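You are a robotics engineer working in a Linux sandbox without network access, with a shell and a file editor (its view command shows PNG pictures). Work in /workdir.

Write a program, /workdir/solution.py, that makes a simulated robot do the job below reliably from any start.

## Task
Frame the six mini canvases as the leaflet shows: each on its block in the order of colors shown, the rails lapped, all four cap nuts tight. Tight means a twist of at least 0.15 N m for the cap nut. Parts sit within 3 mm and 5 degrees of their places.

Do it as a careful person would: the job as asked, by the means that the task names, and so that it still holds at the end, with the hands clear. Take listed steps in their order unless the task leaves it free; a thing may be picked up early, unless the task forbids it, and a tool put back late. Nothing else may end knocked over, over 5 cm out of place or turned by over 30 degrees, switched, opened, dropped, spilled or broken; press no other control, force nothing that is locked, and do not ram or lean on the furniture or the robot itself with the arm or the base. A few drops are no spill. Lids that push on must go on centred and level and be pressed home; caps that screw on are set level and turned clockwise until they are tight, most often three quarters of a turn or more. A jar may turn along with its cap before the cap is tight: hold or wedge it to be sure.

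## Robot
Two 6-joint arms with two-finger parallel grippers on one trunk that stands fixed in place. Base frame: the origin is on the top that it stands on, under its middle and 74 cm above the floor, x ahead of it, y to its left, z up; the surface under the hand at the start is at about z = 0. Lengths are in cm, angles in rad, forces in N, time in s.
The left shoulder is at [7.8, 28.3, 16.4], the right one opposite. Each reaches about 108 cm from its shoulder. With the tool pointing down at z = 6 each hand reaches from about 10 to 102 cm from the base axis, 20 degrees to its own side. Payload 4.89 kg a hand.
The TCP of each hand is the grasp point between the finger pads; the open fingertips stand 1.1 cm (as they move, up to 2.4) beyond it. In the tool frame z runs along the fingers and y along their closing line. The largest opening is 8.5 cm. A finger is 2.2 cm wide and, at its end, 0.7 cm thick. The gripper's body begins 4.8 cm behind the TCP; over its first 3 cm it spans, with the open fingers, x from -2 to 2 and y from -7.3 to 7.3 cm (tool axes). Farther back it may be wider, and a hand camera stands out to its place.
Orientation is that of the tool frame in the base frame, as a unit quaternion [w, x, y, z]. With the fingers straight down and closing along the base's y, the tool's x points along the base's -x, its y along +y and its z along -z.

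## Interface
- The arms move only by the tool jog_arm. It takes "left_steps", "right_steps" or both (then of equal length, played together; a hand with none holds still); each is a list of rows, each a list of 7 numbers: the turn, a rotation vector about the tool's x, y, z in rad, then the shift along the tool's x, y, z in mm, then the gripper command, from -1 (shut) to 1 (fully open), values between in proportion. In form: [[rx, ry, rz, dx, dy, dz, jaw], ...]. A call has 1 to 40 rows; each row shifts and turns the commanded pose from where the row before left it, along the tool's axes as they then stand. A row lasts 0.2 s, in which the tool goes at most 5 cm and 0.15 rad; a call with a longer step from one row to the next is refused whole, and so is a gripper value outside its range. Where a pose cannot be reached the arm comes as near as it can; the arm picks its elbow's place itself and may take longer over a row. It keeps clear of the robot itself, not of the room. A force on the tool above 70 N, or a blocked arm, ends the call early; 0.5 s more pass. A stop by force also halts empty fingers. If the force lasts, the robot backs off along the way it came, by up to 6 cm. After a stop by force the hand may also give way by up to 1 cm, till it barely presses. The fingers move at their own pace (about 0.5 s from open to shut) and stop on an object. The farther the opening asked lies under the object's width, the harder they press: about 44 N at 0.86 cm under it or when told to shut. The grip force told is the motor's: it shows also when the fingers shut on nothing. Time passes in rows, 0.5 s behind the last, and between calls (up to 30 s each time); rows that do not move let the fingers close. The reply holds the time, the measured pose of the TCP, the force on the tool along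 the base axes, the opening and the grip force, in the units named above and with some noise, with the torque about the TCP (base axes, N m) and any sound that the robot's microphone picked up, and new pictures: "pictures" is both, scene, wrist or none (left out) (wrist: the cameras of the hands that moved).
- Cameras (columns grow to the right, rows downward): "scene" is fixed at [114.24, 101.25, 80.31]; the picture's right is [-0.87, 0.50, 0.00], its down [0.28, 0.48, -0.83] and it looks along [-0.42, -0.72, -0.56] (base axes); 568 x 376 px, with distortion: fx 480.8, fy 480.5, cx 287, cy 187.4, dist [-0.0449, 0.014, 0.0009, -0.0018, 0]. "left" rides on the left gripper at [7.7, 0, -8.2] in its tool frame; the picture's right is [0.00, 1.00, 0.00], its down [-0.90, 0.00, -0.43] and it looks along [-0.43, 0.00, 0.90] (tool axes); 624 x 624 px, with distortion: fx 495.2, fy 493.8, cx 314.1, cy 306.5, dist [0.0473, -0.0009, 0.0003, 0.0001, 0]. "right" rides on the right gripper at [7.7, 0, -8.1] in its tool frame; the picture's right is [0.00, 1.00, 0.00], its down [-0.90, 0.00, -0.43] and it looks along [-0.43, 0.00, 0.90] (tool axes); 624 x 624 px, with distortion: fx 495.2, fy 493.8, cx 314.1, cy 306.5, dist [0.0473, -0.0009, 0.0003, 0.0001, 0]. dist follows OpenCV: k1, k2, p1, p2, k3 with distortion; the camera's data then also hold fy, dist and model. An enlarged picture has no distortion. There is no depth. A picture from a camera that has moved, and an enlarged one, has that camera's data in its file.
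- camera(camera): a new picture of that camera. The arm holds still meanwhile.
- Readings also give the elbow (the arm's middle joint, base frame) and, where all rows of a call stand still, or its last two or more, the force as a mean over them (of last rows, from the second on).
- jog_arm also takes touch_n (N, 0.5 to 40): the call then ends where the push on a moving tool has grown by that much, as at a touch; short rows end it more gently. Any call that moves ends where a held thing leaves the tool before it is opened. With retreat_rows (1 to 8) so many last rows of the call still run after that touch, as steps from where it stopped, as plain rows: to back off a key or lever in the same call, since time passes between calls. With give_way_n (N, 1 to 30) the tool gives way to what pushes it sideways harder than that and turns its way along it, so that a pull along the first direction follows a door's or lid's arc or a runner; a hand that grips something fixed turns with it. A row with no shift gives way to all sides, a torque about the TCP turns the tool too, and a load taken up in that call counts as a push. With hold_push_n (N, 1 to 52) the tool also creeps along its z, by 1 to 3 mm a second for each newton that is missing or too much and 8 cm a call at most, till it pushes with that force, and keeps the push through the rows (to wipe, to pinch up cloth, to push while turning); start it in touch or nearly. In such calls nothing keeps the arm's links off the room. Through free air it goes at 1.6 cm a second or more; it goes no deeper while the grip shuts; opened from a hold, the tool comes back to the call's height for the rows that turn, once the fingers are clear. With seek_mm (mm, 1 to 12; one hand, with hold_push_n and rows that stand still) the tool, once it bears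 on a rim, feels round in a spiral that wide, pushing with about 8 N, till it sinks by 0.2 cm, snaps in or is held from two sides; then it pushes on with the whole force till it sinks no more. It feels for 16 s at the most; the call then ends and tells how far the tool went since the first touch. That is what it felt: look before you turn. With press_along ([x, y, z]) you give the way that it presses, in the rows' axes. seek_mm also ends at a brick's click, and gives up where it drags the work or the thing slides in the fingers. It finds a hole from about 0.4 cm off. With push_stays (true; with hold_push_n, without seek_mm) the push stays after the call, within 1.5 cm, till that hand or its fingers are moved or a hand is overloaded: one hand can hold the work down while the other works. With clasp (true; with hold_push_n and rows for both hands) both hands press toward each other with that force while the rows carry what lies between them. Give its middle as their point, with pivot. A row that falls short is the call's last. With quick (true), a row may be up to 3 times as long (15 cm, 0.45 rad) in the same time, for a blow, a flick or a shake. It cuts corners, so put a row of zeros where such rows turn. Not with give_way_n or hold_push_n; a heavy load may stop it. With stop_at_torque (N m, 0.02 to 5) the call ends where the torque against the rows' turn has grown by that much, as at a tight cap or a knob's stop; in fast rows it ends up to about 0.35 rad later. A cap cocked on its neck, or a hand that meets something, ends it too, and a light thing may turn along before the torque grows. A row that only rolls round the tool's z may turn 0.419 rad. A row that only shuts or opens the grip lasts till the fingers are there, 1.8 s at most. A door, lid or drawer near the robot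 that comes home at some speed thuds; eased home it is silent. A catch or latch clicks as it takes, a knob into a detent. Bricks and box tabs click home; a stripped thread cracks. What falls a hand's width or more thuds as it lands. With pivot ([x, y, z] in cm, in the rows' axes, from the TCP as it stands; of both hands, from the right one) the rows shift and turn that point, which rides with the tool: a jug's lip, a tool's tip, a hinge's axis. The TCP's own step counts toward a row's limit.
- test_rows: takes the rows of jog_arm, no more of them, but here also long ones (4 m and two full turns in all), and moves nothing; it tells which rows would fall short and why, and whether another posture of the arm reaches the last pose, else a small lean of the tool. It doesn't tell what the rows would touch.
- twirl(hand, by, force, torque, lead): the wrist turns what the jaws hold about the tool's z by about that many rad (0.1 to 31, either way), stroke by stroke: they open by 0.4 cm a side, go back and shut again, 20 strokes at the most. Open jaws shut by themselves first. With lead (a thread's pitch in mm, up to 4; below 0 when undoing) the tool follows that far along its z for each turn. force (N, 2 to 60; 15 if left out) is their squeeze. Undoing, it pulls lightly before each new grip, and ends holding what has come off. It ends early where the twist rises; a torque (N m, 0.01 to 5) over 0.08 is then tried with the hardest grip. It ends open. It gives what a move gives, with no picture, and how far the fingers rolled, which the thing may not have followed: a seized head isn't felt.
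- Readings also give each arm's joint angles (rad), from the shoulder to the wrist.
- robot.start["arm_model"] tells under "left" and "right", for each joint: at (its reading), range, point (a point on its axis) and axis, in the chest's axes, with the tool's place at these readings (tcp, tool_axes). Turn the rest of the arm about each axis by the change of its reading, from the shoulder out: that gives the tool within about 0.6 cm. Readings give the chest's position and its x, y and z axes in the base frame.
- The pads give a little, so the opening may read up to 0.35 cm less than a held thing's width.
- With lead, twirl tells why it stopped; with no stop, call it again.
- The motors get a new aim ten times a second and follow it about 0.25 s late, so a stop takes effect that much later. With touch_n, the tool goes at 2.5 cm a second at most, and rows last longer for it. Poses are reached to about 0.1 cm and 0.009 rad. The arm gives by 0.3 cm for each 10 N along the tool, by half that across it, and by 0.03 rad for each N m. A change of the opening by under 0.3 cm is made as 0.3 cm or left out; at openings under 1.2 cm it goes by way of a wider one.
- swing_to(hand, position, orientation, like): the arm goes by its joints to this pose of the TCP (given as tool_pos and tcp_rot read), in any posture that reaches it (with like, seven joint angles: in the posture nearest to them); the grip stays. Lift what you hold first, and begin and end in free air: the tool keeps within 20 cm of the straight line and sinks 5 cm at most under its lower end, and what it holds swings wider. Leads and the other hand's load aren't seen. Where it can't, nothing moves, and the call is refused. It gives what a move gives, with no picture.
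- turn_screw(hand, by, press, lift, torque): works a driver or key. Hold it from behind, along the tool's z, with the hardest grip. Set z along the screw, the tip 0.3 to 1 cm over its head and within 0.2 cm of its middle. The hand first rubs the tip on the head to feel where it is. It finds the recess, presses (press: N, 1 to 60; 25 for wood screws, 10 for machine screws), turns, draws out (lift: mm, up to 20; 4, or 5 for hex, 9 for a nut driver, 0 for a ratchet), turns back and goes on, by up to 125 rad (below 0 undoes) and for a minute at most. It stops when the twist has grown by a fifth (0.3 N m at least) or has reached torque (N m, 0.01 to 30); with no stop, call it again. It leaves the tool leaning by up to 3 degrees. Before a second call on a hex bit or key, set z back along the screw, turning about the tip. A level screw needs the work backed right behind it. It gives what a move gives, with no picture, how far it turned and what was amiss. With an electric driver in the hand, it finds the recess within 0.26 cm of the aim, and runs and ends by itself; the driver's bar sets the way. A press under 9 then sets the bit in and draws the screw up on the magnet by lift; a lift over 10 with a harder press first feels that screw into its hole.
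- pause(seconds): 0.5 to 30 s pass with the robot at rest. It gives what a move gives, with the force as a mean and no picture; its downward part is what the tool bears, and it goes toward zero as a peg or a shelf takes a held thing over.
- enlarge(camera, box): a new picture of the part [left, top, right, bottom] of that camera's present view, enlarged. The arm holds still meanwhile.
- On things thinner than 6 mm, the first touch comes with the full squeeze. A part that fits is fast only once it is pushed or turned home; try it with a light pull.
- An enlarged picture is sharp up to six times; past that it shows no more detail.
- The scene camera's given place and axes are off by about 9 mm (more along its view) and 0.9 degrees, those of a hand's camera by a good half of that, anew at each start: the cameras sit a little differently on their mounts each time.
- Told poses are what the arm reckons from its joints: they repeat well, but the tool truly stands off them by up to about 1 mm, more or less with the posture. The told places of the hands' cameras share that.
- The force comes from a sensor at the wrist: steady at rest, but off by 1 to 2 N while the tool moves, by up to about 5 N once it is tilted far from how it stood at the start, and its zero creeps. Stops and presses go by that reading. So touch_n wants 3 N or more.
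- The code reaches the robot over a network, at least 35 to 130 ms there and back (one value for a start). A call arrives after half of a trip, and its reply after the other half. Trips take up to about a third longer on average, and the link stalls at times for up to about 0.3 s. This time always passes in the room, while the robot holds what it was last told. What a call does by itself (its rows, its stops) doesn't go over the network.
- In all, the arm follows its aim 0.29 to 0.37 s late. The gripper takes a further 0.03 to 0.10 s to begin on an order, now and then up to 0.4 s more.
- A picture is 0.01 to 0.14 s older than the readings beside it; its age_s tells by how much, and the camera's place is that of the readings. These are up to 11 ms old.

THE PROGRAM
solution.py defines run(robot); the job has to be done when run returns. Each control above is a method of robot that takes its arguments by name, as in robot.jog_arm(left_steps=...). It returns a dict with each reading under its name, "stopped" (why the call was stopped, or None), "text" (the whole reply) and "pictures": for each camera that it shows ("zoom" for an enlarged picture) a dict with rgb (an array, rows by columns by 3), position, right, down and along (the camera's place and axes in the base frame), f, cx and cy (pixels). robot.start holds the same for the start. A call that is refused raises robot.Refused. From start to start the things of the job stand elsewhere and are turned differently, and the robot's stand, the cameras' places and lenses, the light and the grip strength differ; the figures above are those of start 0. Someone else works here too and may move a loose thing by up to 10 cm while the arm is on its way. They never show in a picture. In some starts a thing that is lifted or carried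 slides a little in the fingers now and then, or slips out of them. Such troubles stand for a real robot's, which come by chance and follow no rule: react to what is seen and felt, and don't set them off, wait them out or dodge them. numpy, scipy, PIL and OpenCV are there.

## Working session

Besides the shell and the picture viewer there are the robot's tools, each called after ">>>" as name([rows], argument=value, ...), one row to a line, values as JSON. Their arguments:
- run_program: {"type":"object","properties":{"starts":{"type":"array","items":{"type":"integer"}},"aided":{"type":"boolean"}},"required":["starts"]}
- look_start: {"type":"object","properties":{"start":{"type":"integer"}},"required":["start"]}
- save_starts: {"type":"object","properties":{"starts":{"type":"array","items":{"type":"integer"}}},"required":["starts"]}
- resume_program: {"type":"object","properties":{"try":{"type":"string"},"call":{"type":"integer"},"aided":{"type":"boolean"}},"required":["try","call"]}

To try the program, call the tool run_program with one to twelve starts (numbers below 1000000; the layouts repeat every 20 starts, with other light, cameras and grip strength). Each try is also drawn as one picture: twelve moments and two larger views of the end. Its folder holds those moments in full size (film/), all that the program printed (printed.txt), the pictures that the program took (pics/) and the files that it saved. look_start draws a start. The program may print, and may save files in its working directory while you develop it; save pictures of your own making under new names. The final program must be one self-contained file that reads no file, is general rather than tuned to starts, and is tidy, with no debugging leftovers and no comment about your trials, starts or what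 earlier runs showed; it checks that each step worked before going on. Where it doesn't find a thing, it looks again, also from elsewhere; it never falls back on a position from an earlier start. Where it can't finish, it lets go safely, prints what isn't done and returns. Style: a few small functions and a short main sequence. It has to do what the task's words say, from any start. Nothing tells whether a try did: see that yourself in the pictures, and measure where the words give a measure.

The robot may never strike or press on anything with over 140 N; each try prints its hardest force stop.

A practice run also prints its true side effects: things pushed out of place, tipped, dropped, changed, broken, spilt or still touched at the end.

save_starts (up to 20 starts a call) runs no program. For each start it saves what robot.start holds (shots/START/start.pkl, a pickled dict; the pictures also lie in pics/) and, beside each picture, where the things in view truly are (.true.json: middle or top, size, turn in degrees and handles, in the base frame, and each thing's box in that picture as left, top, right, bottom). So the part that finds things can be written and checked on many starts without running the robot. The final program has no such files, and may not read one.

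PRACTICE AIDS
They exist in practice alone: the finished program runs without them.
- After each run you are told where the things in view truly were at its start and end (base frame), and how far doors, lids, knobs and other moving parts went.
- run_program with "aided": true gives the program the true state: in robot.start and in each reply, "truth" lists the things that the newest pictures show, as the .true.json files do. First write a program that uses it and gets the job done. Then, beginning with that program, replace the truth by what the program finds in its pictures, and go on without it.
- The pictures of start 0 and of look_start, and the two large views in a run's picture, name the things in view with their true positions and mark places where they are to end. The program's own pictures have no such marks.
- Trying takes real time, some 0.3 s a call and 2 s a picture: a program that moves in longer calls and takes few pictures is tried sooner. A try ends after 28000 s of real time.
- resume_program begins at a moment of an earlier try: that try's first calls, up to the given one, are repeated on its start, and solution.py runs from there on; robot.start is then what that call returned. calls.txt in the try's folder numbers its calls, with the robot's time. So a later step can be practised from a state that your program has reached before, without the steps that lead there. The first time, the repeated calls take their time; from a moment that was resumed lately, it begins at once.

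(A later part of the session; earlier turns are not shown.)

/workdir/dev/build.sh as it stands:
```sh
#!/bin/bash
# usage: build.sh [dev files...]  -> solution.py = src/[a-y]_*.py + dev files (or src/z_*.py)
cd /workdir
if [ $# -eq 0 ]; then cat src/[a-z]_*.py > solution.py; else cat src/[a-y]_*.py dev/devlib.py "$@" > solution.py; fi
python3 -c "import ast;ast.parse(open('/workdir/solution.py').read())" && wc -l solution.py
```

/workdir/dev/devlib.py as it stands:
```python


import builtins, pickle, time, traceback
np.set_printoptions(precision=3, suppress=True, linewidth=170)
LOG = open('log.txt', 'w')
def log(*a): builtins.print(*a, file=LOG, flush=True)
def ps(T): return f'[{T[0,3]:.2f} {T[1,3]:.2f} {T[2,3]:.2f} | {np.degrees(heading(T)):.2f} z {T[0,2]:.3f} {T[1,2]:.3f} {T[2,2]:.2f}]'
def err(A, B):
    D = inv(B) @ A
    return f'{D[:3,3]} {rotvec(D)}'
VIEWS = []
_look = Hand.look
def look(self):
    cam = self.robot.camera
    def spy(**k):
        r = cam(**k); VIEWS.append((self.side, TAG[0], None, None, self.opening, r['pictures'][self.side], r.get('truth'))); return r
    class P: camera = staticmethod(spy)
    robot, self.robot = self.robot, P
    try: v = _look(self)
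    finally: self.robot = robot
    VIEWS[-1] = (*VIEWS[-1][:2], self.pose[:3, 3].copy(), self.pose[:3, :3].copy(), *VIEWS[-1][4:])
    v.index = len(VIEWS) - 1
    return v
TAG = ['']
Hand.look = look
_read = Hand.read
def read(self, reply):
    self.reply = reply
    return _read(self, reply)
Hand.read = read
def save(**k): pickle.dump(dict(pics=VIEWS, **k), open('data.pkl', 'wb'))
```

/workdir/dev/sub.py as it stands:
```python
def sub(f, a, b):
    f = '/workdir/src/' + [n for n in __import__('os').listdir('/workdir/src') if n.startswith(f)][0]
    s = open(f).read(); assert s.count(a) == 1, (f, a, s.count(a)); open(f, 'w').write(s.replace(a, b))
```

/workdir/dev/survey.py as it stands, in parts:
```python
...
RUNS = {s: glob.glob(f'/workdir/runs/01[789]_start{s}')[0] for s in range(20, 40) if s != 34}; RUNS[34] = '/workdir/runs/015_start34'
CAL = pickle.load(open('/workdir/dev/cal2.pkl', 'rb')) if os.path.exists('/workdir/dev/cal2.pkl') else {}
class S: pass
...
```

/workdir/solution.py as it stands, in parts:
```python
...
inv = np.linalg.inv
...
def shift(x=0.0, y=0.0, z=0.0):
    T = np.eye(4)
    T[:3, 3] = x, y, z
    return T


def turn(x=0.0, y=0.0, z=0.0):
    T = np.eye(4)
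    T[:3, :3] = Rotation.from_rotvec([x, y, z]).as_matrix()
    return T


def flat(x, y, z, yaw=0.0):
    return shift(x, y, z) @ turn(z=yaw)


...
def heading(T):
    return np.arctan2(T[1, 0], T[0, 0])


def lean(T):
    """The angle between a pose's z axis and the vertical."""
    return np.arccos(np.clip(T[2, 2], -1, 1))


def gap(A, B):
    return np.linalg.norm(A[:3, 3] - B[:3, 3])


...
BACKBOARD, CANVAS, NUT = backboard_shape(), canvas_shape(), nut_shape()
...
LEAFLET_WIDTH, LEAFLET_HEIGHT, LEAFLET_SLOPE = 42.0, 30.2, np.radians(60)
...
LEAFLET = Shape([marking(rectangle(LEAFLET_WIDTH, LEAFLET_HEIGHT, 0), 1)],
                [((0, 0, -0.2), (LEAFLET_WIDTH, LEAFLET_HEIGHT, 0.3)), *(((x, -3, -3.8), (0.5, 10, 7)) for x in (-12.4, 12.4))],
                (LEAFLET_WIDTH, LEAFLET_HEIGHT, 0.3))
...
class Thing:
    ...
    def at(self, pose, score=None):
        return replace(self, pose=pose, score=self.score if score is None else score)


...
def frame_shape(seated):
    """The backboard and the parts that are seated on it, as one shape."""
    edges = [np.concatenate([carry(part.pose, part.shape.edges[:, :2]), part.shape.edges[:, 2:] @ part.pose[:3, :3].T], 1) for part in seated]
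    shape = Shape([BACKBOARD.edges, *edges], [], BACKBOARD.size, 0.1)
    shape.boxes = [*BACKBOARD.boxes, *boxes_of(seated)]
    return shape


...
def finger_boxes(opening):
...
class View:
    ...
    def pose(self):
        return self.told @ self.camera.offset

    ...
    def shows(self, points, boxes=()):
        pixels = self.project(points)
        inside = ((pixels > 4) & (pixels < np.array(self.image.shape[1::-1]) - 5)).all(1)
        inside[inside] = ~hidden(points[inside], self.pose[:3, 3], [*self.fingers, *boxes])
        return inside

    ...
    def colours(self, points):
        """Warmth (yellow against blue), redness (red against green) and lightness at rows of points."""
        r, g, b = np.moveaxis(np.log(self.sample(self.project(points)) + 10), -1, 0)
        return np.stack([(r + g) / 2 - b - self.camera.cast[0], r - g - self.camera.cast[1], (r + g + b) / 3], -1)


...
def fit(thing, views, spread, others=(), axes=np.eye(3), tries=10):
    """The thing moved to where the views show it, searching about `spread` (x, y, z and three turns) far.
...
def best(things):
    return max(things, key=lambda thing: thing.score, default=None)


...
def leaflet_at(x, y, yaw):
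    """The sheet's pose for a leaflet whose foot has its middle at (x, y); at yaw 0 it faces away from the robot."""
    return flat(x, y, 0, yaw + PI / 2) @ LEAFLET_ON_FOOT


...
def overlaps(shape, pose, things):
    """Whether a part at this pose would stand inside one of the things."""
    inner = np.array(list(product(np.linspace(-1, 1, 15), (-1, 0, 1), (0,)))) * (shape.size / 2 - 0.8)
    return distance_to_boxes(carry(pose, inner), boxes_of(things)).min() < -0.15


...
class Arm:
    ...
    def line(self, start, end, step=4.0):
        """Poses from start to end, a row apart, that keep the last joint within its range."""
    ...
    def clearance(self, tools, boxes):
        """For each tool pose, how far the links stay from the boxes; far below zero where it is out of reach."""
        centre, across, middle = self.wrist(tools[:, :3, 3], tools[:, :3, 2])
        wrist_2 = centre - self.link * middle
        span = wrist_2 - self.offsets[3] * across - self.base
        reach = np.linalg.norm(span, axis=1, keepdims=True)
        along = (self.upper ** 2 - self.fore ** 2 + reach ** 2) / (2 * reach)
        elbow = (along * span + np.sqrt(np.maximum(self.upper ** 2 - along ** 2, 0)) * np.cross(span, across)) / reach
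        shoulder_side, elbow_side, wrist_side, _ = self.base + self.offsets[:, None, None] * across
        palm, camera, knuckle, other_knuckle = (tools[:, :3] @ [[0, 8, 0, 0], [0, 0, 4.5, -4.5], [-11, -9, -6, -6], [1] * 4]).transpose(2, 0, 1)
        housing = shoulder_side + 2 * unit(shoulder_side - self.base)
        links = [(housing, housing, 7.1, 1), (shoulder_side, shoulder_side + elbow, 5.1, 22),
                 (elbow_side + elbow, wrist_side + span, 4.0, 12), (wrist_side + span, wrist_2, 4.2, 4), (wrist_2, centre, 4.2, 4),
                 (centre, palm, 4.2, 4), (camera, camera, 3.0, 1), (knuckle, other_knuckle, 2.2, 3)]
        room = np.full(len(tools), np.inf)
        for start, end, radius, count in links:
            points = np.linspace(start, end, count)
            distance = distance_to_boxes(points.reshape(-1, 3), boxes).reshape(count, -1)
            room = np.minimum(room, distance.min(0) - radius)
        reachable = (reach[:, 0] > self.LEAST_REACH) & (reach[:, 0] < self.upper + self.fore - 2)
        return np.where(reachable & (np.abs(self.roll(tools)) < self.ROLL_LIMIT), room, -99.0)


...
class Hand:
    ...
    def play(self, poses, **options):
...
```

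```bash
cd /workdir; awk 'length > 125 {print FILENAME": "FNR": "$0}' src/*.py
```

```text
src/a_geometry.py: 212:                 [((0, 0, -0.2), (LEAFLET_WIDTH, LEAFLET_HEIGHT, 0.3)), *(((x, -3, -3.8), (0.5, 10, 7)) for x in (-12.4, 12.4))],
src/a_geometry.py: 245:     edges = [np.concatenate([carry(part.pose, part.shape.edges[:, :2]), part.shape.edges[:, 2:] @ part.pose[:3, :3].T], 1) for part in seated]
src/a_geometry.py: 273:     return [*finger_boxes(opening), (shift(0, 0, -12), np.array([3.8, 4.5, 4.2])), (shift(7, 0, -9.5), np.array([3.2, 2.5, 2.5]))]
src/b_vision.py: 116:         soft = ndimage.gaussian_filter1d(ndimage.maximum_filter1d(evidence, 2 * int(blur) + 1, axis=1), max(blur / 2, 1.0), axis=1)
src/b_vision.py: 194:     return Thing("backboard", BACKBOARD, flat(*pose[:2, 3], 0, heading(pose)), 1.0), 0.12 * np.sqrt(2 * result.cost / len(sightings))
src/c_find.py: 22:             weight = view.shows(grid.reshape(-1, 3)).reshape(self.CELLS) * (0.2 + np.linalg.norm(colours[..., :2], axis=2)) ** 3
src/c_find.py: 66:     frame = best(fit(Thing("backboard", frame_shape(seated), pose), views, (0.7, 0.7, 0, 0, 0, 0.03), tries=3) for pose in poses)
src/c_find.py: 77:     poses = np.array([leaflet_at(*place) for place in product(np.arange(12, 34), np.arange(-20, 22), np.arange(-0.5, 0.51, 0.05))])
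src/c_find.py: 84:     return best(fit(Thing("leaflet", LEAFLET, poses[k]), views, (0.8, 0.8, 0, 0, 0, 0.03)) for k in np.argsort(-contrast)[:3])
src/c_find.py: 115:         patches += [(side * (length / 2 - 1), 0, 2, 1.6, 0.2), (side * (length / 2 + 1.3), 0, 2, 1.6, -0.2), (0, side * 1.7, length, 0.8, -0.15)]
src/c_find.py: 197:         return new and len(alike) < sum(seat.shape is shape for seat in seats) and not overlaps(shape, pose, [*known, *found])
src/d_arm.py: 55:         palm, camera, knuckle, other_knuckle = (tools[:, :3] @ [[0, 8, 0, 0], [0, 0, 4.5, -4.5], [-11, -9, -6, -6], [1] * 4]).transpose(2, 0, 1)
src/d_arm.py: 58:                  (elbow_side + elbow, wrist_side + span, 4.0, 12), (wrist_side + span, wrist_2, 4.2, 4), (wrist_2, centre, 4.2, 4),
src/d_arm.py: 101:         return self.play(np.concatenate([self.arm.line(a, b, step) for a, b in zip([self.pose, *targets], targets)]), **options)
src/e_plan.py: 144:     angles = {side * angle for angle in np.radians(HANDLING[shape].releases) for side in (-1, 1) if angle <= max(lean(pose) - 0.3, 0)}
src/e_plan.py: 146:     for attitude, extra in [*((turn(*angle * axis), 0) for angle in angles), (inv(flat(*pose[:3, 3], heading(pose))) @ pose, 1.5)]:
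src/f_bench.py: 91:         frame = fit(Thing("frame", frame_shape(self.seated.values()), self.board.pose), views, (0.5, 0.5, 0, 0, 0, 0.02), [covering], tries=3)
src/f_bench.py: 164:     places = [leaflet_at(x, y, yaw) for x in np.arange(19, 26.1, 1.75) for y in range(-6, 7, 2) for yaw in (-0.2, -0.1, 0, 0.1, 0.2)]
src/g_work.py: 161:         alike = [earlier.hand for earlier in here if gap(grip.tool, earlier.tool) < 2.5 and abs(grip.tool[:3, 1] @ earlier.tool[:3, 1]) > 0.9]
src/g_work.py: 163:             yield replace(grip, cost=grip.cost + 1.5 * len(alike) + (grip.hand in alike) + 6 * len(here) * (lean(grip.tool) < 2.9))
```

```bash
cd /workdir && python3 - <<'E'
import sys; sys.path.insert(0,'/workdir/dev')
from sub import sub
sub('a', "(LEAFLET_WIDTH, LEAFLET_HEIGHT, 0.3)), *(((x, -3, -3.8)", "(LEAFLET_WIDTH, LEAFLET_HEIGHT, 0.3)),\n                 *(((x, -3, -3.8)")
sub('a', "part.shape.edges[:, 2:] @ part.pose[:3, :3].T], 1) for part in seated]", "part.shape.edges[:, 2:] @ part.pose[:3, :3].T], 1)\n             for part in seated]")
sub('a', '''    return [*finger_boxes(opening), (shift(0, 0, -12), np.array([3.8, 4.5, 4.2])), (shift(7, 0, -9.5), np.array([3.2, 2.5, 2.5]))]
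''', '''    body, camera = (shift(0, 0, -12), np.array([3.8, 4.5, 4.2])), (shift(7, 0, -9.5), np.array([3.2, 2.5, 2.5]))
    return [*finger_boxes(opening), body, camera]
''')
sub('b', '''        soft = ndimage.gaussian_filter1d(ndimage.maximum_filter1d(evidence, 2 * int(blur) + 1, axis=1), max(blur / 2, 1.0), axis=1)
''', '''        widened = ndimage.maximum_filter1d(evidence, 2 * int(blur) + 1, axis=1)
        soft = ndimage.gaussian_filter1d(widened, max(blur / 2, 1.0), axis=1)
''')
sub('b', '''    return Thing("backboard", BACKBOARD, flat(*pose[:2, 3], 0, heading(pose)), 1.0), 0.12 * np.sqrt(2 * result.cost / len(sightings))
''', '''    return board.at(flat(*pose[:2, 3], 0, heading(pose)), 1.0), 0.12 * np.sqrt(2 * result.cost / len(sightings))
''')
sub('c', '''            weight = view.shows(grid.reshape(-1, 3)).reshape(self.CELLS) * (0.2 + np.linalg.norm(colours[..., :2], axis=2)) ** 3
''', '''            shown = view.shows(grid.reshape(-1, 3)).reshape(self.CELLS)
            weight = shown * (0.2 + np.linalg.norm(colours[..., :2], axis=2)) ** 3
''')
sub('c', '''    frame = best(fit(Thing("backboard", frame_shape(seated), pose), views, (0.7, 0.7, 0, 0, 0, 0.03), tries=3) for pose in poses)
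''', '''    shape = frame_shape(seated)
    frame = best(fit(Thing("backboard", shape, pose), views, (0.7, 0.7, 0, 0, 0, 0.03), tries=3) for pose in poses)
''')
sub('c', '''    poses = np.array([leaflet_at(*place) for place in product(np.arange(12, 34), np.arange(-20, 22), np.arange(-0.5, 0.51, 0.05))])
''', '''    places = product(np.arange(12, 34), np.arange(-20, 22), np.arange(-0.5, 0.51, 0.05))
    poses = np.array([leaflet_at(*place) for place in places])
''')
sub('c', '''    return best(fit(Thing("leaflet", LEAFLET, poses[k]), views, (0.8, 0.8, 0, 0, 0, 0.03)) for k in np.argsort(-contrast)[:3])
''', '''    likeliest = poses[np.argsort(-contrast)[:3]]
    return best(fit(Thing("leaflet", LEAFLET, pose), views, (0.8, 0.8, 0, 0, 0, 0.03)) for pose in likeliest)
''')
sub('c', "0, 2, 1.6, -0.2), (0, side * 1.7, length, 0.8, -0.15)]", "0, 2, 1.6, -0.2),\n                    (0, side * 1.7, length, 0.8, -0.15)]")
sub('c', '''        return new and len(alike) < sum(seat.shape is shape for seat in seats) and not overlaps(shape, pose, [*known, *found])
''', '''        wanted = len(alike) < sum(seat.shape is shape for seat in seats)
        return new and wanted and not overlaps(shape, pose, [*known, *found])
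''')
sub('d', '''        palm, camera, knuckle, other_knuckle = (tools[:, :3] @ [[0, 8, 0, 0], [0, 0, 4.5, -4.5], [-11, -9, -6, -6], [1] * 4]).transpose(2, 0, 1)
''', '''        in_tool = ((0, 0, -11), (8, 0, -9), (0, 4.5, -6), (0, -4.5, -6))
        palm, camera, knuckle, other_knuckle = (tools[:, :3] @ [*point, 1] for point in in_tool)
''')
sub('d', '''(wrist_side + span, wrist_2, 4.2, 4), (wrist_2, centre, 4.2, 4),
                 (centre, palm, 4.2, 4), (camera, camera, 3.0, 1), (knuckle, other_knuckle, 2.2, 3)]''', '''(wrist_side + span, wrist_2, 4.2, 4),
                 (wrist_2, centre, 4.2, 4), (centre, palm, 4.2, 4), (camera, camera, 3.0, 1), (knuckle, other_knuckle, 2.2, 3)]'''.replace(", (knuckle, other", ",\n                 (knuckle, other"))
sub('d', '''        return self.play(np.concatenate([self.arm.line(a, b, step) for a, b in zip([self.pose, *targets], targets)]), **options)
''', '''        legs = [self.arm.line(start, end, step) for start, end in zip([self.pose, *targets], targets)]
        return self.play(np.concatenate(legs), **options)
''')
sub('e', "for side in (-1, 1) if angle <= max(lean(pose) - 0.3, 0)}", "for side in (-1, 1)\n              if angle <= max(lean(pose) - 0.3, 0)}")
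sub('e', '''    for attitude, extra in [*((turn(*angle * axis), 0) for angle in angles), (inv(flat(*pose[:3, 3], heading(pose))) @ pose, 1.5)]:
''', '''    as_it_lies = inv(flat(*pose[:3, 3], heading(pose))) @ pose
    for attitude, extra in [*((turn(*angle * axis), 0) for angle in angles), (as_it_lies, 1.5)]:
''')
sub('f', '''        frame = fit(Thing("frame", frame_shape(self.seated.values()), self.board.pose), views, (0.5, 0.5, 0, 0, 0, 0.02), [covering], tries=3)
''', '''        frame = Thing("frame", frame_shape(self.seated.values()), self.board.pose)
        frame = fit(frame, views, (0.5, 0.5, 0, 0, 0, 0.02), [covering], tries=3)
''')
sub('f', '''    places = [leaflet_at(x, y, yaw) for x in np.arange(19, 26.1, 1.75) for y in range(-6, 7, 2) for yaw in (-0.2, -0.1, 0, 0.1, 0.2)]
''', '''    places = [leaflet_at(*place) for place in product(np.arange(19, 26.1, 1.75), range(-6, 7, 2), (-0.2, -0.1, 0, 0.1, 0.2))]
'''.replace("for place in product", "\n              for place in product").replace(") \n", ")\n"))
sub('g', "alike = [earlier.hand for earlier in here if gap(", "alike = [earlier.hand for earlier in here\n                 if gap(")
sub('g', '''            yield replace(grip, cost=grip.cost + 1.5 * len(alike) + (grip.hand in alike) + 6 * len(here) * (lean(grip.tool) < 2.9))
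''', '''            slanting = lean(grip.tool) < 2.9
            yield replace(grip, cost=grip.cost + 1.5 * len(alike) + (grip.hand in alike) + 6 * len(here) * slanting)
''')
E
awk 'length > 125 {print FILENAME": "FNR": "$0}' src/*.py; dev/build.sh; diff <(cat dev/solution_031.py) solution.py | grep -c '^[<>]'; grep -n "#" solution.py | grep -v -- "-----" | cut -c1-170
python3 dev/t_plan2.py 20 23 31 > /tmp/p3.txt 2>&1; diff <(sed 's/ [0-9]*s$//' /tmp/p3.txt) <(cat /tmp/p1.txt /tmp/p2.txt | awk '/^[0-9]+ park/{k=$1} k==20||k==23||k==31' | sed 's/ [0-9]*s$//') && echo same plans
```

```text
1578 solution.py
80
207:# The leaflet's frame lies in the middle of its sheet, with x to the reader's right and y up the page; two struts prop it.
481:# How far to search for a part that lies square to the table, and for one that leans.
850:    spins: int  # ways to turn the grip about the part's upright axis
851:    twins: int  # turns about that axis that leave the part as it was
852:    offsets: tuple  # where the grip may lie from the part's middle, toward the camera
853:    tips: tuple  # how far the fingertips may stay above the part's underside
854:    entry: float  # how high over its seat the part first meets the frame
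855:    sight: tuple  # where the tool waits, from its final pose, to see both the part and its seat
856:    releases: tuple  # leans in degrees from which the part, let go, falls upright or a quarter turn short of it
859:# A rail is held near one end, so that the camera sees that end and its stud.
1270:# For each run of strokes: the fingertips' height as the nut runs down, and the twist in N m to stop at.
1271:# Tight is 0.15 N m; the margin over that shrinks in the later runs, in case the fingers slip first.
1363:            # The laps only mesh with the rails pushed outward on their studs.
same plans
```

>>> run_program(starts=[1200,2341,3462,4583,5604,6725,7846,8967,9088,10109])

```text
start 1200: the program ran to its end; ended at 1619 s after 627 calls; force stops 0; side effects: none; picture: runs/034_start1200/film.png
truly, at the start (base frame, cm): frame backboard middle [56.8, 1.0, 2.2], turned -174.0 degrees; long rail middle [59.2, -36.6, 1.9], turned -176.0 degrees; short rail middle [59.8, -30.7, 1.9], turned -176.0 degrees; long rail middle [58.4, -25.0, 1.9], turned -176.0 degrees; short rail middle [59.0, -19.2, 1.9], turned -176.0 degrees; purple mini canvas middle [49.5, 31.0, 1.5], turned 90.0 degrees; pink mini canvas middle [58.4, 41.4, 1.5], turned 8.0 degrees; orange mini canvas middle [49.5, 22.5, 1.5], turned 90.0 degrees; yellow mini canvas middle [57.9, 22.3, 1.5], turned -157.0 degrees; teal mini canvas middle [49.5, 39.5, 1.5], turned 90.0 degrees; blue mini canvas middle [57.6, 31.5, 1.5], turned 3.0 degrees; cap nut middle [69.5, 22.3, 1.6], turned 90.0 degrees; cap nut middle [65.8, 28.3, 1.6], turned 125.0 degrees; cap nut middle [71.0, 30.1, 1.6], turned 101.0 degrees; cap nut middle [74.9, 38.8, 1.0], turned 91.0 degrees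; parts board middle [57.5, 31.0, 0.5], turned 90.0 degrees
truly, at the end (base frame, cm): frame backboard middle [55.6, 1.1, 2.2], turned -171.0 degrees; long rail middle [57.3, -9.1, 2.4], turned 9.0 degrees; short rail middle [68.1, 3.1, 2.4], turned -81.0 degrees; long rail middle [54.0, 11.2, 2.4], turned -171.0 degrees; short rail middle [43.1, -1.0, 2.4], turned 99.0 degrees; purple mini canvas middle [48.0, 4.0, 2.6], turned 9.0 degrees; pink mini canvas middle [54.9, 5.2, 2.6], turned 9.0 degrees; orange mini canvas middle [61.8, 6.4, 2.6], turned 10.0 degrees; yellow mini canvas middle [49.4, -4.2, 2.6], turned -171.0 degrees; teal mini canvas middle [56.3, -3.1, 2.6], turned 9.0 degrees; blue mini canvas middle [63.1, -1.9, 2.6], turned 9.0 degrees; cap nut middle [69.6, -7.0, 4.1], turned 54.0 degrees; cap nut middle [44.8, -11.0, 4.1], turned 58.0 degrees; cap nut middle [41.5, 9.1, 4.1], turned 68.0 degrees; cap nut middle [66.3, 13.2, 4.1], turned 26.0 degrees; paint-stained t-shirt middle [34.0, -53.5, 5.4], its own corners (two of the hem, then the upper outer ends) [[31.9, -62.9, 0.2], [32.3, -59.2, 0.1], [41.8, -63.4, 2.1], [35.6, -63.0, 0.2]], the middle of its top edge [33.9, -48.6, 9.9], 12% lying open
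At the short rail 2: the short rail does not go in.

start 2341: the program ran to its end; ended at 1581 s after 623 calls; force stops 0; side effects: none; picture: runs/034_start2341/film.png
truly, at the start (base frame, cm): frame backboard middle [50.2, 0.6, 2.2], turned -12.0 degrees; long rail middle [49.3, -37.6, 1.9], turned 170.0 degrees; short rail middle [51.3, -32.1, 1.9], turned 170.0 degrees; long rail middle [51.3, -26.2, 1.9], turned 170.0 degrees; short rail middle [48.0, -20.1, 1.9], turned -12.0 degrees; purple mini canvas middle [44.5, 31.0, 1.5], turned 90.0 degrees; pink mini canvas middle [55.5, 39.5, 1.5], turned 90.0 degrees; orange mini canvas middle [46.7, 20.1, 1.5], turned -18.0 degrees; yellow mini canvas middle [58.7, 19.4, 1.5], turned -91.0 degrees; teal mini canvas middle [44.5, 39.5, 1.5], turned 90.0 degrees; blue mini canvas middle [54.0, 30.7, 1.5], turned 175.0 degrees; cap nut middle [67.6, 35.8, 1.6], turned 93.0 degrees; cap nut middle [69.9, 24.0, 1.0], turned 85.0 degrees; cap nut middle [62.4, 30.1, 1.6], turned -66.0 degrees; cap nut middle [59.9, 34.3, 1.6], turned 125.0 degrees; parts board middle [50.8, -29.1, 0.5], turned 80.0 degrees
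truly, at the end (base frame, cm): frame backboard middle [49.9, 0.7, 2.2], turned -12.0 degrees; long rail middle [47.7, -9.4, 2.4], turned 168.0 degrees; short rail middle [37.5, 3.4, 2.4], turned -102.0 degrees; long rail middle [52.1, 10.7, 2.4], turned 168.0 degrees; short rail middle [62.3, -1.9, 2.4], turned 78.0 degrees; purple mini canvas middle [55.9, -4.9, 2.6], turned -12.0 degrees; pink mini canvas middle [49.1, -3.5, 2.6], turned -12.0 degrees; orange mini canvas middle [42.3, -1.9, 2.6], turned -12.0 degrees; yellow mini canvas middle [57.7, 3.3, 2.6], turned 168.0 degrees; teal mini canvas middle [50.8, 4.8, 2.6], turned -12.0 degrees; blue mini canvas middle [43.9, 6.2, 2.6], turned 168.0 degrees; cap nut middle [39.7, 13.3, 4.1], turned 44.0 degrees; cap nut middle [35.5, -6.7, 4.1], turned 4.0 degrees; cap nut middle [60.1, -11.9, 4.1], turned -119.0 degrees; cap nut middle [64.4, 8.0, 4.1], turned 78.0 degrees; paint-stained t-shirt middle [29.0, -53.5, 5.4], its own corners (two of the hem, then the upper outer ends) [[26.9, -62.9, 0.2], [27.3, -59.2, 0.1], [36.8, -63.4, 2.1], [30.6, -63.0, 0.2]], the middle of its top edge [28.9, -48.6, 9.9], 12% lying open
At the cap nut 1: the arm stopped in row 4 (left hand): the held thing left the tool; the commanded pose is now the measured one.

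start 3462: the program ran to its end; ended at 1851 s after 646 calls; force stops 0; side effects: none; picture: runs/034_start3462/film.png
truly, at the start (base frame, cm): frame backboard middle [58.5, 0.1, 2.2], turned 77.0 degrees; long rail middle [54.6, -40.0, 1.9], turned -180.0 degrees; short rail middle [57.7, -33.1, 1.9], turned -179.0 degrees; long rail middle [56.6, -27.3, 1.9], turned -179.0 degrees; short rail middle [57.5, -21.5, 1.9], turned -179.0 degrees; purple mini canvas middle [44.5, 31.0, 1.5], turned 90.0 degrees; pink mini canvas middle [55.5, 39.5, 1.5], turned 90.0 degrees; orange mini canvas middle [45.7, 20.7, 1.5], turned -178.0 degrees; yellow mini canvas middle [55.5, 22.5, 1.5], turned 90.0 degrees; teal mini canvas middle [46.6, 38.8, 1.5], turned -80.0 degrees; blue mini canvas middle [56.9, 30.8, 1.5], turned -176.0 degrees; cap nut middle [66.1, 17.1, 1.0], turned -5.0 degrees; cap nut middle [64.5, 28.1, 1.6], turned 90.0 degrees; cap nut middle [62.1, 20.9, 1.6], turned 164.0 degrees; cap nut middle [63.8, 38.1, 1.6], turned -153.0 degrees; parts board middle [52.5, 31.0, 0.5], turned 90.0 degrees
truly, at the end (base frame, cm): frame backboard middle [58.2, 0.3, 2.2], turned 78.0 degrees; long rail middle [68.3, -1.8, 2.4], turned -102.0 degrees; short rail middle [61.0, 12.7, 2.4], turned 168.0 degrees; long rail middle [48.2, 2.6, 2.4], turned -102.0 degrees; short rail middle [55.5, -12.0, 2.4], turned 168.0 degrees; purple mini canvas middle [52.7, -5.6, 2.6], turned 78.0 degrees; pink mini canvas middle [54.2, 1.2, 2.6], turned 78.0 degrees; orange mini canvas middle [55.6, 8.1, 2.6], turned -102.0 degrees; yellow mini canvas middle [60.9, -7.4, 2.6], turned 78.0 degrees; teal mini canvas middle [62.4, -0.5, 2.6],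 turned -102.0 degrees; blue mini canvas middle [63.8, 6.2, 2.6], turned 78.0 degrees; cap nut middle [50.9, 14.8, 4.1], turned -3.0 degrees; cap nut middle [45.6, -9.8, 4.1], turned -6.0 degrees; cap nut middle [70.9, 10.5, 4.1], turned 116.0 degrees; cap nut middle [65.5, -14.1, 4.1], turned 143.0 degrees; paint-stained t-shirt middle [29.0, -53.5, 5.4], its own corners (two of the hem, then the upper outer ends) [[26.9, -62.9, 0.2], [27.3, -59.2, 0.1], [36.8, -63.4, 2.1], [30.6, -63.0, 0.2]], the middle of its top edge [28.9, -48.6, 9.9], 12% lying open
At the short rail 2: the fingers missed the short rail.

start 4583: the program ran to its end; ended at 1430 s after 557 calls; force stops 0; side effects: none; picture: runs/034_start4583/film.png
truly, at the start (base frame, cm): frame backboard middle [47.6, 3.5, 2.2], turned 90.0 degrees; long rail middle [48.8, -39.4, 1.9], turned -9.0 degrees; short rail middle [54.1, -32.3, 1.9], turned 177.0 degrees; long rail middle [53.5, -26.5, 1.9], turned 177.0 degrees; short rail middle [54.8, -15.1, 1.1], turned -5.0 degrees; purple mini canvas middle [44.5, 31.0, 1.5], turned 90.0 degrees; pink mini canvas middle [55.5, 39.5, 1.5], turned 90.0 degrees; orange mini canvas middle [46.4, 23.4, 1.5], turned 90.0 degrees; yellow mini canvas middle [55.5, 22.5, 1.5], turned 90.0 degrees; teal mini canvas middle [44.5, 39.5, 1.5], turned 90.0 degrees; blue mini canvas middle [55.5, 31.0, 1.5], turned 90.0 degrees; cap nut middle [64.5, 22.3, 1.6], turned 90.0 degrees; cap nut middle [70.0, 21.9, 1.0], turned -93.0 degrees; cap nut middle [66.4, 36.4, 1.6], turned 143.0 degrees; cap nut middle [63.6, 26.2, 1.6], turned 68.0 degrees; parts board middle [52.5, 31.0, 0.5], turned 90.0 degrees
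truly, at the end (base frame, cm): frame backboard middle [47.4, 3.6, 2.2], turned 90.0 degrees; long rail middle [37.1, 3.6, 2.4], turned -90.0 degrees; short rail middle [47.4, 16.2, 2.4], turned -180.0 degrees; long rail middle [57.7, 3.7, 2.4], turned -90.0 degrees; short rail middle [47.5, -9.0, 2.4], turned 0.0 degrees; purple mini canvas middle [43.2, -3.5, 2.6], turned 91.0 degrees; pink mini canvas middle [43.3, 3.6, 2.6], turned 90.0 degrees; orange mini canvas middle [43.2, 10.6, 2.6], turned 90.0 degrees; yellow mini canvas middle [51.7, -3.4, 2.6], turned 90.0 degrees; teal mini canvas middle [51.6, 3.6, 2.6], turned 90.0 degrees; blue mini canvas middle [51.6, 10.5, 2.6], turned 90.0 degrees; cap nut middle [37.2, -9.1, 4.1], turned 62.0 degrees; cap nut middle [37.1, 16.1, 4.1], turned 170.0 degrees; cap nut middle [57.6, -9.0, 4.1], turned 76.0 degrees; cap nut middle [57.5, 16.2, 4.1], turned 34.0 degrees; paint-stained t-shirt middle [29.0, -53.5, 5.4], its own corners (two of the hem, then the upper outer ends) [[26.9, -62.9, 0.2], [27.3, -59.2, 0.1], [36.8, -63.4, 2.1], [30.6, -63.0, 0.2]], the middle of its top edge [28.9, -48.6, 9.9], 12% lying open
At the short rail 1: the fingers missed the short rail.

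start 5604: the program ran to its end; ended at 1389 s after 536 calls; force stops 0; side effects: none; picture: runs/034_start5604/film.png
truly, at the start (base frame, cm): frame backboard middle [50.2, 0.1, 2.2], turned 92.0 degrees; long rail middle [49.7, -37.2, 1.9], turned 179.0 degrees; short rail middle [46.5, -33.5, 1.9], turned 180.0 degrees; long rail middle [50.0, -25.6, 1.9], turned 179.0 degrees; short rail middle [51.1, -19.8, 1.9], turned 179.0 degrees; purple mini canvas middle [47.2, 31.4, 1.5], turned 172.0 degrees; pink mini canvas middle [54.7, 40.7, 1.5], turned -53.0 degrees; orange mini canvas middle [50.6, 20.5, 1.5], turned 26.0 degrees; yellow mini canvas middle [61.3, 23.1, 1.5], turned 74.0 degrees; teal mini canvas middle [44.5, 39.5, 1.5], turned 90.0 degrees; blue mini canvas middle [55.5, 31.0, 1.5], turned 90.0 degrees; cap nut middle [69.8, 34.8, 1.0], turned 99.0 degrees; cap nut middle [65.5, 29.6, 1.6], turned -80.0 degrees; cap nut middle [67.4, 39.2, 1.6], turned -51.0 degrees; cap nut middle [62.3, 40.5, 1.6], turned 35.0 degrees; parts board middle [52.5, 31.0, 0.5], turned 90.0 degrees
truly, at the end (base frame, cm): frame backboard middle [50.0, 0.1, 2.2], turned 92.0 degrees; long rail middle [60.3, 0.4, 2.4], turned -88.0 degrees; short rail middle [49.6, 12.8, 2.4], turned -178.0 degrees; long rail middle [39.8, -0.2, 2.4], turned 92.0 degrees; short rail middle [50.6, -12.5, 2.4], turned -178.0 degrees; purple mini canvas middle [46.1, -7.0, 2.6], turned 92.0 degrees; pink mini canvas middle [45.9, -0.1, 2.6], turned -88.0 degrees; orange mini canvas middle [45.7, 7.0, 2.6], turned 92.0 degrees; yellow mini canvas middle [54.5, -6.7, 2.6], turned 92.0 degrees; teal mini canvas middle [54.2, 0.2, 2.6], turned 92.0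 degrees; blue mini canvas middle [54.0, 7.2, 2.6], turned 92.0 degrees; cap nut middle [39.4, 12.4, 4.1], turned 93.0 degrees; cap nut middle [40.3, -12.8, 4.1], turned -125.0 degrees; cap nut middle [59.8, 13.1, 4.1], turned -105.0 degrees; cap nut middle [60.7, -12.1, 4.1], turned -23.0 degrees; paint-stained t-shirt middle [29.0, -53.5, 5.4], its own corners (two of the hem, then the upper outer ends) [[26.9, -62.9, 0.2], [27.3, -59.2, 0.1], [36.8, -63.4, 2.1], [30.6, -63.0, 0.2]], the middle of its top edge [28.9, -48.6, 9.9], 12% lying open

start 6725: the program ran to its end; ended at 1645 s after 637 calls; force stops 0; side effects: none; picture: runs/034_start6725/film.png
truly, at the start (base frame, cm): frame backboard middle [53.9, -4.0, 2.2], turned 1.0 degrees; long rail middle [54.2, -39.0, 1.9], turned 176.0 degrees; short rail middle [55.6, -33.2, 1.9], turned 176.0 degrees; long rail middle [59.5, -27.5, 1.9], turned 170.0 degrees; short rail middle [56.5, -21.7, 1.9], turned 176.0 degrees; purple mini canvas middle [49.5, 31.0, 1.5], turned 90.0 degrees; pink mini canvas middle [60.5, 39.5, 1.5], turned 90.0 degrees; orange mini canvas middle [50.7, 22.2, 1.5], turned 106.0 degrees; yellow mini canvas middle [60.5, 22.5, 1.5], turned 90.0 degrees; teal mini canvas middle [49.5, 39.5, 1.5], turned 90.0 degrees; blue mini canvas middle [60.5, 31.0, 1.5], turned 90.0 degrees; cap nut middle [74.5, 18.2, 1.0], turned 58.0 degrees; cap nut middle [74.8, 27.2, 1.0], turned 83.0 degrees; cap nut middle [67.2, 26.8, 1.6], turned 76.0 degrees; cap nut middle [67.2, 41.0, 1.6], turned -144.0 degrees; parts board middle [57.5, 31.0, 0.5], turned 90.0 degrees
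truly, at the end (base frame, cm): frame backboard middle [53.6, -3.9, 2.2], turned 1.0 degrees; long rail middle [53.6, 6.4, 2.4], turned -179.0 degrees; short rail middle [66.3, -3.8, 2.4], turned -89.0 degrees; long rail middle [53.7, -14.2, 2.4], turned -179.0 degrees; short rail middle [41.0, -4.1, 2.4], turned -90.0 degrees; purple mini canvas middle [46.6, 0.2, 2.6], turned 1.0 degrees; pink mini canvas middle [53.6, 0.3, 2.6], turned 1.0 degrees; orange mini canvas middle [60.6, 0.3, 2.6], turned 1.0 degrees; yellow mini canvas middle [46.7, -8.2, 2.6], turned 1.0 degrees; teal mini canvas middle [53.7, -8.1, 2.6], turned 1.0 degrees; blue mini canvas middle [60.7, -8.0, 2.6], turned 1.0 degrees; cap nut middle [66.1, 6.4, 4.1], turned 69.0 degrees; cap nut middle [66.3, -14.0, 4.1], turned 7.0 degrees; cap nut middle [40.9, 6.2, 4.1], turned 29.0 degrees; cap nut middle [41.1, -14.2, 4.1], turned 136.0 degrees; paint-stained t-shirt middle [34.0, -53.5, 5.4], its own corners (two of the hem, then the upper outer ends) [[31.9, -62.9, 0.2], [32.3, -59.2, 0.1], [41.8, -63.4, 2.1], [35.6, -63.0, 0.2]], the middle of its top edge [33.9, -48.6, 9.9], 12% lying open
At the canvas on block 3: the arm stopped in row 11 (left hand): the held thing left the tool; the commanded pose is now the measured one.
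At the cap nut 3: the arm stopped in row 5 (left hand): the held thing left the tool; the commanded pose is now the measured one.

start 7846: the program ran to its end; ended at 1453 s after 564 calls; force stops 0; side effects: none; picture: runs/034_start7846/film.png
truly, at the start (base frame, cm): frame backboard middle [52.7, 5.9, 2.2], turned -158.0 degrees; long rail middle [54.4, -33.4, 1.9], turned 179.0 degrees; short rail middle [53.0, -25.3, 1.9], turned -2.0 degrees; long rail middle [54.6, -21.8, 1.9], turned 179.0 degrees; short rail middle [55.7, -16.0, 1.9], turned 179.0 degrees; purple mini canvas middle [44.5, 36.0, 1.5], turned 90.0 degrees; pink mini canvas middle [57.5, 43.3, 1.5], turned -91.0 degrees; orange mini canvas middle [46.0, 29.4, 1.5], turned -97.0 degrees; yellow mini canvas middle [58.8, 28.0, 1.5], turned 14.0 degrees; teal mini canvas middle [44.9, 45.4, 1.5], turned -134.0 degrees; blue mini canvas middle [55.5, 36.0, 1.5], turned 90.0 degrees; cap nut middle [64.5, 27.3, 1.6], turned 90.0 degrees; cap nut middle [66.8, 32.6, 1.6], turned 161.0 degrees; cap nut middle [52.7, 28.5, 1.6], turned 29.0 degrees; cap nut middle [66.5, 43.1, 1.6], turned -117.0 degrees; parts board middle [52.5, 36.0, 0.5], turned 90.0 degrees
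truly, at the end (base frame, cm): frame backboard middle [52.6, 5.9, 2.2], turned -159.0 degrees; long rail middle [49.0, 15.5, 2.4], turned -159.0 degrees; short rail middle [40.9, 1.4, 2.4], turned 111.0 degrees; long rail middle [56.4, -3.6, 2.4], turned -159.0 degrees; short rail middle [64.4, 10.6, 2.4], turned 111.0 degrees; purple mini canvas middle [44.6, 7.3, 2.6], turned 21.0 degrees; pink mini canvas middle [51.1, 9.8, 2.6], turned -159.0 degrees; orange mini canvas middle [57.6, 12.4, 2.6], turned -158.0 degrees; yellow mini canvas middle [47.7, -0.5, 2.6], turned 22.0 degrees; teal mini canvas middle [54.2, 2.0, 2.6], turned -159.0 degrees; blue mini canvas middle [60.7, 4.6, 2.6], turned 21.0 degrees; cap nut middle [37.2, 10.8, 4.1], turned 70.0 degrees; cap nut middle [60.6, 20.0, 4.1], turned 150.0 degrees; cap nut middle [44.6, -8.2, 4.1], turned -38.0 degrees; cap nut middle [68.1, 1.0, 4.1], turned 171.0 degrees; paint-stained t-shirt middle [29.0, -48.5, 5.4], its own corners (two of the hem, then the upper outer ends) [[26.9, -57.9, 0.2], [27.3, -54.2, 0.1], [36.8, -58.4, 2.1], [30.6, -58.0, 0.2]], the middle of its top edge [28.9, -43.6, 9.9], 12% lying open
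At the canvas on block 3: the fingers missed the canvas.

start 8967: the program ran to its end; ended at 1580 s after 617 calls; force stops 0; side effects: none; picture: runs/034_start8967/film.png
truly, at the start (base frame, cm): frame backboard middle [65.9, 3.9, 2.2], turned -91.0 degrees; long rail middle [58.7, -34.7, 1.9], turned -175.0 degrees; short rail middle [58.7, -26.2, 1.9], turned -179.0 degrees; long rail middle [59.8, -20.4, 1.9], turned 10.0 degrees; short rail middle [58.5, -14.6, 1.9], turned -179.0 degrees; purple mini canvas middle [49.5, 36.0, 1.5], turned 90.0 degrees; pink mini canvas middle [63.1, 44.9, 1.5], turned -97.0 degrees; orange mini canvas middle [49.5, 24.4, 1.5], turned 147.0 degrees; yellow mini canvas middle [60.5, 27.5, 1.5], turned 90.0 degrees; teal mini canvas middle [50.8, 46.3, 1.5], turned 47.0 degrees; blue mini canvas middle [60.5, 36.0, 1.5], turned 90.0 degrees; cap nut middle [72.9, 28.0, 1.6], turned 69.0 degrees; cap nut middle [69.5, 33.1, 1.6], turned 90.0 degrees; cap nut middle [71.5, 40.5, 1.6], turned -114.0 degrees; cap nut middle [69.5, 44.7, 1.6], turned 90.0 degrees; parts board middle [57.5, 36.0, 0.5], turned 90.0 degrees
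truly, at the end (base frame, cm): frame backboard middle [65.7, 3.7, 2.2], turned -91.0 degrees; long rail middle [55.5, 4.0, 2.4], turned -91.0 degrees; short rail middle [65.5, -8.9, 2.4], turned 178.0 degrees; long rail middle [76.0, 3.6, 2.4], turned -91.0 degrees; short rail middle [66.1, 16.4, 2.4], turned 179.0 degrees; purple mini canvas middle [61.4, -3.1, 2.6], turned 89.0 degrees; pink mini canvas middle [61.6, 3.8, 2.6], turned -92.0 degrees; orange mini canvas middle [61.7, 10.9, 2.6], turned 89.0 degrees; yellow mini canvas middle [69.8, -3.3, 2.6], turned 89.0 degrees; teal mini canvas middle [70.0, 3.7, 2.6], turned 89.0 degrees; blue mini canvas middle [70.1, 10.7, 2.6], turned 89.0 degrees; cap nut middle [55.9, 16.6, 4.1], turned 46.0 degrees; cap nut middle [76.3, 16.1, 4.1], turned 57.0 degrees; cap nut middle [55.2, -8.6, 4.1], turned -174.0 degrees; cap nut middle [75.6, -9.1, 4.1], turned 29.0 degrees; paint-stained t-shirt middle [34.0, -48.5, 5.4], its own corners (two of the hem, then the upper outer ends) [[31.9, -57.9, 0.2], [32.3, -54.2, 0.1], [41.8, -58.4, 2.1], [35.6, -58.0, 0.2]], the middle of its top edge [33.9, -43.6, 9.9], 12% lying open
At the cap nut 4: the arm stopped in row 5 (left hand): the held thing left the tool; the commanded pose is now the measured one.

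start 9088: the program ran to its end; ended at 1367 s after 519 calls; force stops 0; side effects: none; picture: runs/034_start9088/film.png
truly, at the start (base frame, cm): frame backboard middle [55.7, -0.2, 2.2], turned 89.0 degrees; long rail middle [52.1, -39.2, 1.9], turned -179.0 degrees; short rail middle [53.0, -33.4, 1.9], turned -179.0 degrees; long rail middle [56.0, -24.4, 1.9], turned -179.0 degrees; short rail middle [59.9, -19.6, 1.9], turned 2.0 degrees; purple mini canvas middle [44.5, 31.0, 1.5], turned 90.0 degrees; pink mini canvas middle [55.5, 39.5, 1.5], turned 90.0 degrees; orange mini canvas middle [44.5, 22.5, 1.5], turned 90.0 degrees; yellow mini canvas middle [58.4, 20.6, 1.5], turned 170.0 degrees; teal mini canvas middle [44.5, 39.5, 1.5], turned 90.0 degrees; blue mini canvas middle [54.7, 31.5, 1.5], turned 55.0 degrees; cap nut middle [67.2, 18.0, 1.1], turned 137.0 degrees; cap nut middle [63.4, 30.0, 1.6], turned 145.0 degrees; cap nut middle [64.5, 33.9, 1.6], turned 90.0 degrees; cap nut middle [64.4, 41.9, 1.6], turned 135.0 degrees; parts board middle [52.5, 31.0, 0.5], turned 90.0 degrees
truly, at the end (base frame, cm): frame backboard middle [55.4, -0.2, 2.2], turned 89.0 degrees; long rail middle [45.1, 0.1, 2.4], turned -91.0 degrees; short rail middle [55.6, 12.5, 2.4], turned 179.0 degrees; long rail middle [65.6, -0.3, 2.4], turned -91.0 degrees; short rail middle [55.2, -12.8, 2.4], turned -1.0 degrees; purple mini canvas middle [51.1, -7.1, 2.6], turned 89.0 degrees; pink mini canvas middle [51.2, -0.1, 2.6], turned 89.0 degrees; orange mini canvas middle [51.3, 6.9, 2.6], turned 89.0 degrees; yellow mini canvas middle [59.4, -7.2, 2.6], turned 89.0 degrees; teal mini canvas middle [59.6, -0.2, 2.6], turned 89.0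 degrees; blue mini canvas middle [59.7, 6.8, 2.6], turned 89.0 degrees; cap nut middle [45.4, 12.6, 4.1], turned -179.0 degrees; cap nut middle [65.8, 12.3, 4.1], turned 111.0 degrees; cap nut middle [44.9, -12.6, 4.1], turned 22.0 degrees; cap nut middle [65.3, -12.9, 4.1], turned 69.0 degrees; parts board middle [52.0, -30.5, 0.5], turned 91.0 degrees

start 10109: the program ran to its end; ended at 1555 s after 596 calls; force stops 0; side effects: none; picture: runs/034_start10109/film.png
truly, at the start (base frame, cm): frame backboard middle [59.2, 1.0, 2.2], turned 17.0 degrees; long rail middle [56.0, -39.7, 1.9], turned 171.0 degrees; short rail middle [57.9, -34.1, 1.9], turned 171.0 degrees; long rail middle [57.8, -28.2, 1.9], turned 171.0 degrees; short rail middle [59.7, -22.7, 1.9], turned 171.0 degrees; purple mini canvas middle [49.5, 31.0, 1.5], turned 90.0 degrees; pink mini canvas middle [60.5, 39.5, 1.5], turned 90.0 degrees; orange mini canvas middle [49.5, 22.5, 1.5], turned 90.0 degrees; yellow mini canvas middle [64.6, 21.7, 1.5], turned -16.0 degrees; teal mini canvas middle [49.5, 39.5, 1.5], turned 90.0 degrees; blue mini canvas middle [60.5, 31.0, 1.5], turned 90.0 degrees; cap nut middle [71.8, 19.7, 1.6], turned 170.0 degrees; cap nut middle [71.5, 32.8, 1.6], turned -52.0 degrees; cap nut middle [74.9, 38.3, 1.0], turned -94.0 degrees; cap nut middle [69.5, 39.7, 1.6], turned 90.0 degrees; parts board middle [57.4, -31.1, 0.5], turned 81.0 degrees
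truly, at the end (base frame, cm): frame backboard middle [59.1, 1.1, 2.2], turned 17.0 degrees; long rail middle [56.1, 11.0, 2.4], turned -163.0 degrees; short rail middle [71.2, 4.8, 2.4], turned -73.0 degrees; long rail middle [62.1, -8.7, 2.4], turned -163.0 degrees; short rail middle [47.0, -2.6, 2.4], turned -74.0 degrees; purple mini canvas middle [51.2, 3.1, 2.6], turned 17.0 degrees; pink mini canvas middle [57.8, 5.1, 2.6], turned 17.0 degrees; orange mini canvas middle [64.6, 7.2, 2.6], turned 17.0 degrees; yellow mini canvas middle [53.5, -5.0, 2.6], turned 17.0 degrees; teal mini canvas middle [60.3, -2.9, 2.6], turned 17.0 degrees; blue mini canvas middle [67.0, -0.9, 2.6], turned 17.0 degrees; cap nut middle [44.0, 7.2, 4.1], turned 152.0 degrees; cap nut middle [74.1, -5.0, 4.1], turned 175.0 degrees; cap nut middle [68.1, 14.6, 4.1], turned -136.0 degrees; cap nut middle [50.0, -12.3, 4.1], turned 8.0 degrees; paint-stained t-shirt middle [34.0, -53.5, 5.4], its own corners (two of the hem, then the upper outer ends) [[31.9, -62.9, 0.2], [32.3, -59.2, 0.1], [41.8, -63.4, 2.1], [35.6, -63.0, 0.2]], the middle of its top edge [33.9, -48.6, 9.9], 12% lying open
At the cap nut 2: the arm stopped in row 10 (left hand): the held thing left the tool; the commanded pose is now the measured one.
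```

```bash
cd /workdir && ls -la solution.py && wc -l solution.py && ls runs | tail -15 && ls runs/034_start1200 2>/dev/null | head -30 && cat src/[a-z]_*.py | diff - solution.py | head -5; cat dev/build.sh
```

```text
-rw-r--r-- 1 agent agent 74371 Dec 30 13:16 solution.py
1578 solution.py
033_start115
033_start116
033_start117
033_start118
033_start119
034_start10109
034_start1200
034_start2341
034_start3462
034_start4583
034_start5604
034_start6725
034_start7846
034_start8967
034_start9088
calls.txt
film
film.png
pics
printed.txt
solution.py
#!/bin/bash
# usage: build.sh [dev files...]  -> solution.py = src/[a-y]_*.py + dev files (or src/z_*.py)
cd /workdir
if [ $# -eq 0 ]; then cat src/[a-z]_*.py > solution.py; else cat src/[a-y]_*.py dev/devlib.py "$@" > solution.py; fi
python3 -c "import ast;ast.parse(open('/workdir/solution.py').read())" && wc -l solution.py
```

```bash
cd /workdir && for d in runs/034_*; do echo "== $d"; cat $d/printed.txt | head -20; done
```

```text
== runs/034_start10109
At the cap nut 2: the arm stopped in row 10 (left hand): the held thing left the tool; the commanded pose is now the measured one.
== runs/034_start1200
At the short rail 2: the short rail does not go in.
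== runs/034_start2341
At the cap nut 1: the arm stopped in row 4 (left hand): the held thing left the tool; the commanded pose is now the measured one.
== runs/034_start3462
At the short rail 2: the fingers missed the short rail.
== runs/034_start4583
At the short rail 1: the fingers missed the short rail.
== runs/034_start5604
== runs/034_start6725
At the canvas on block 3: the arm stopped in row 11 (left hand): the held thing left the tool; the commanded pose is now the measured one.
At the cap nut 3: the arm stopped in row 5 (left hand): the held thing left the tool; the commanded pose is now the measured one.
== runs/034_start7846
At the canvas on block 3: the fingers missed the canvas.
== runs/034_start8967
At the cap nut 4: the arm stopped in row 5 (left hand): the held thing left the tool; the commanded pose is now the measured one.
== runs/034_start9088
```

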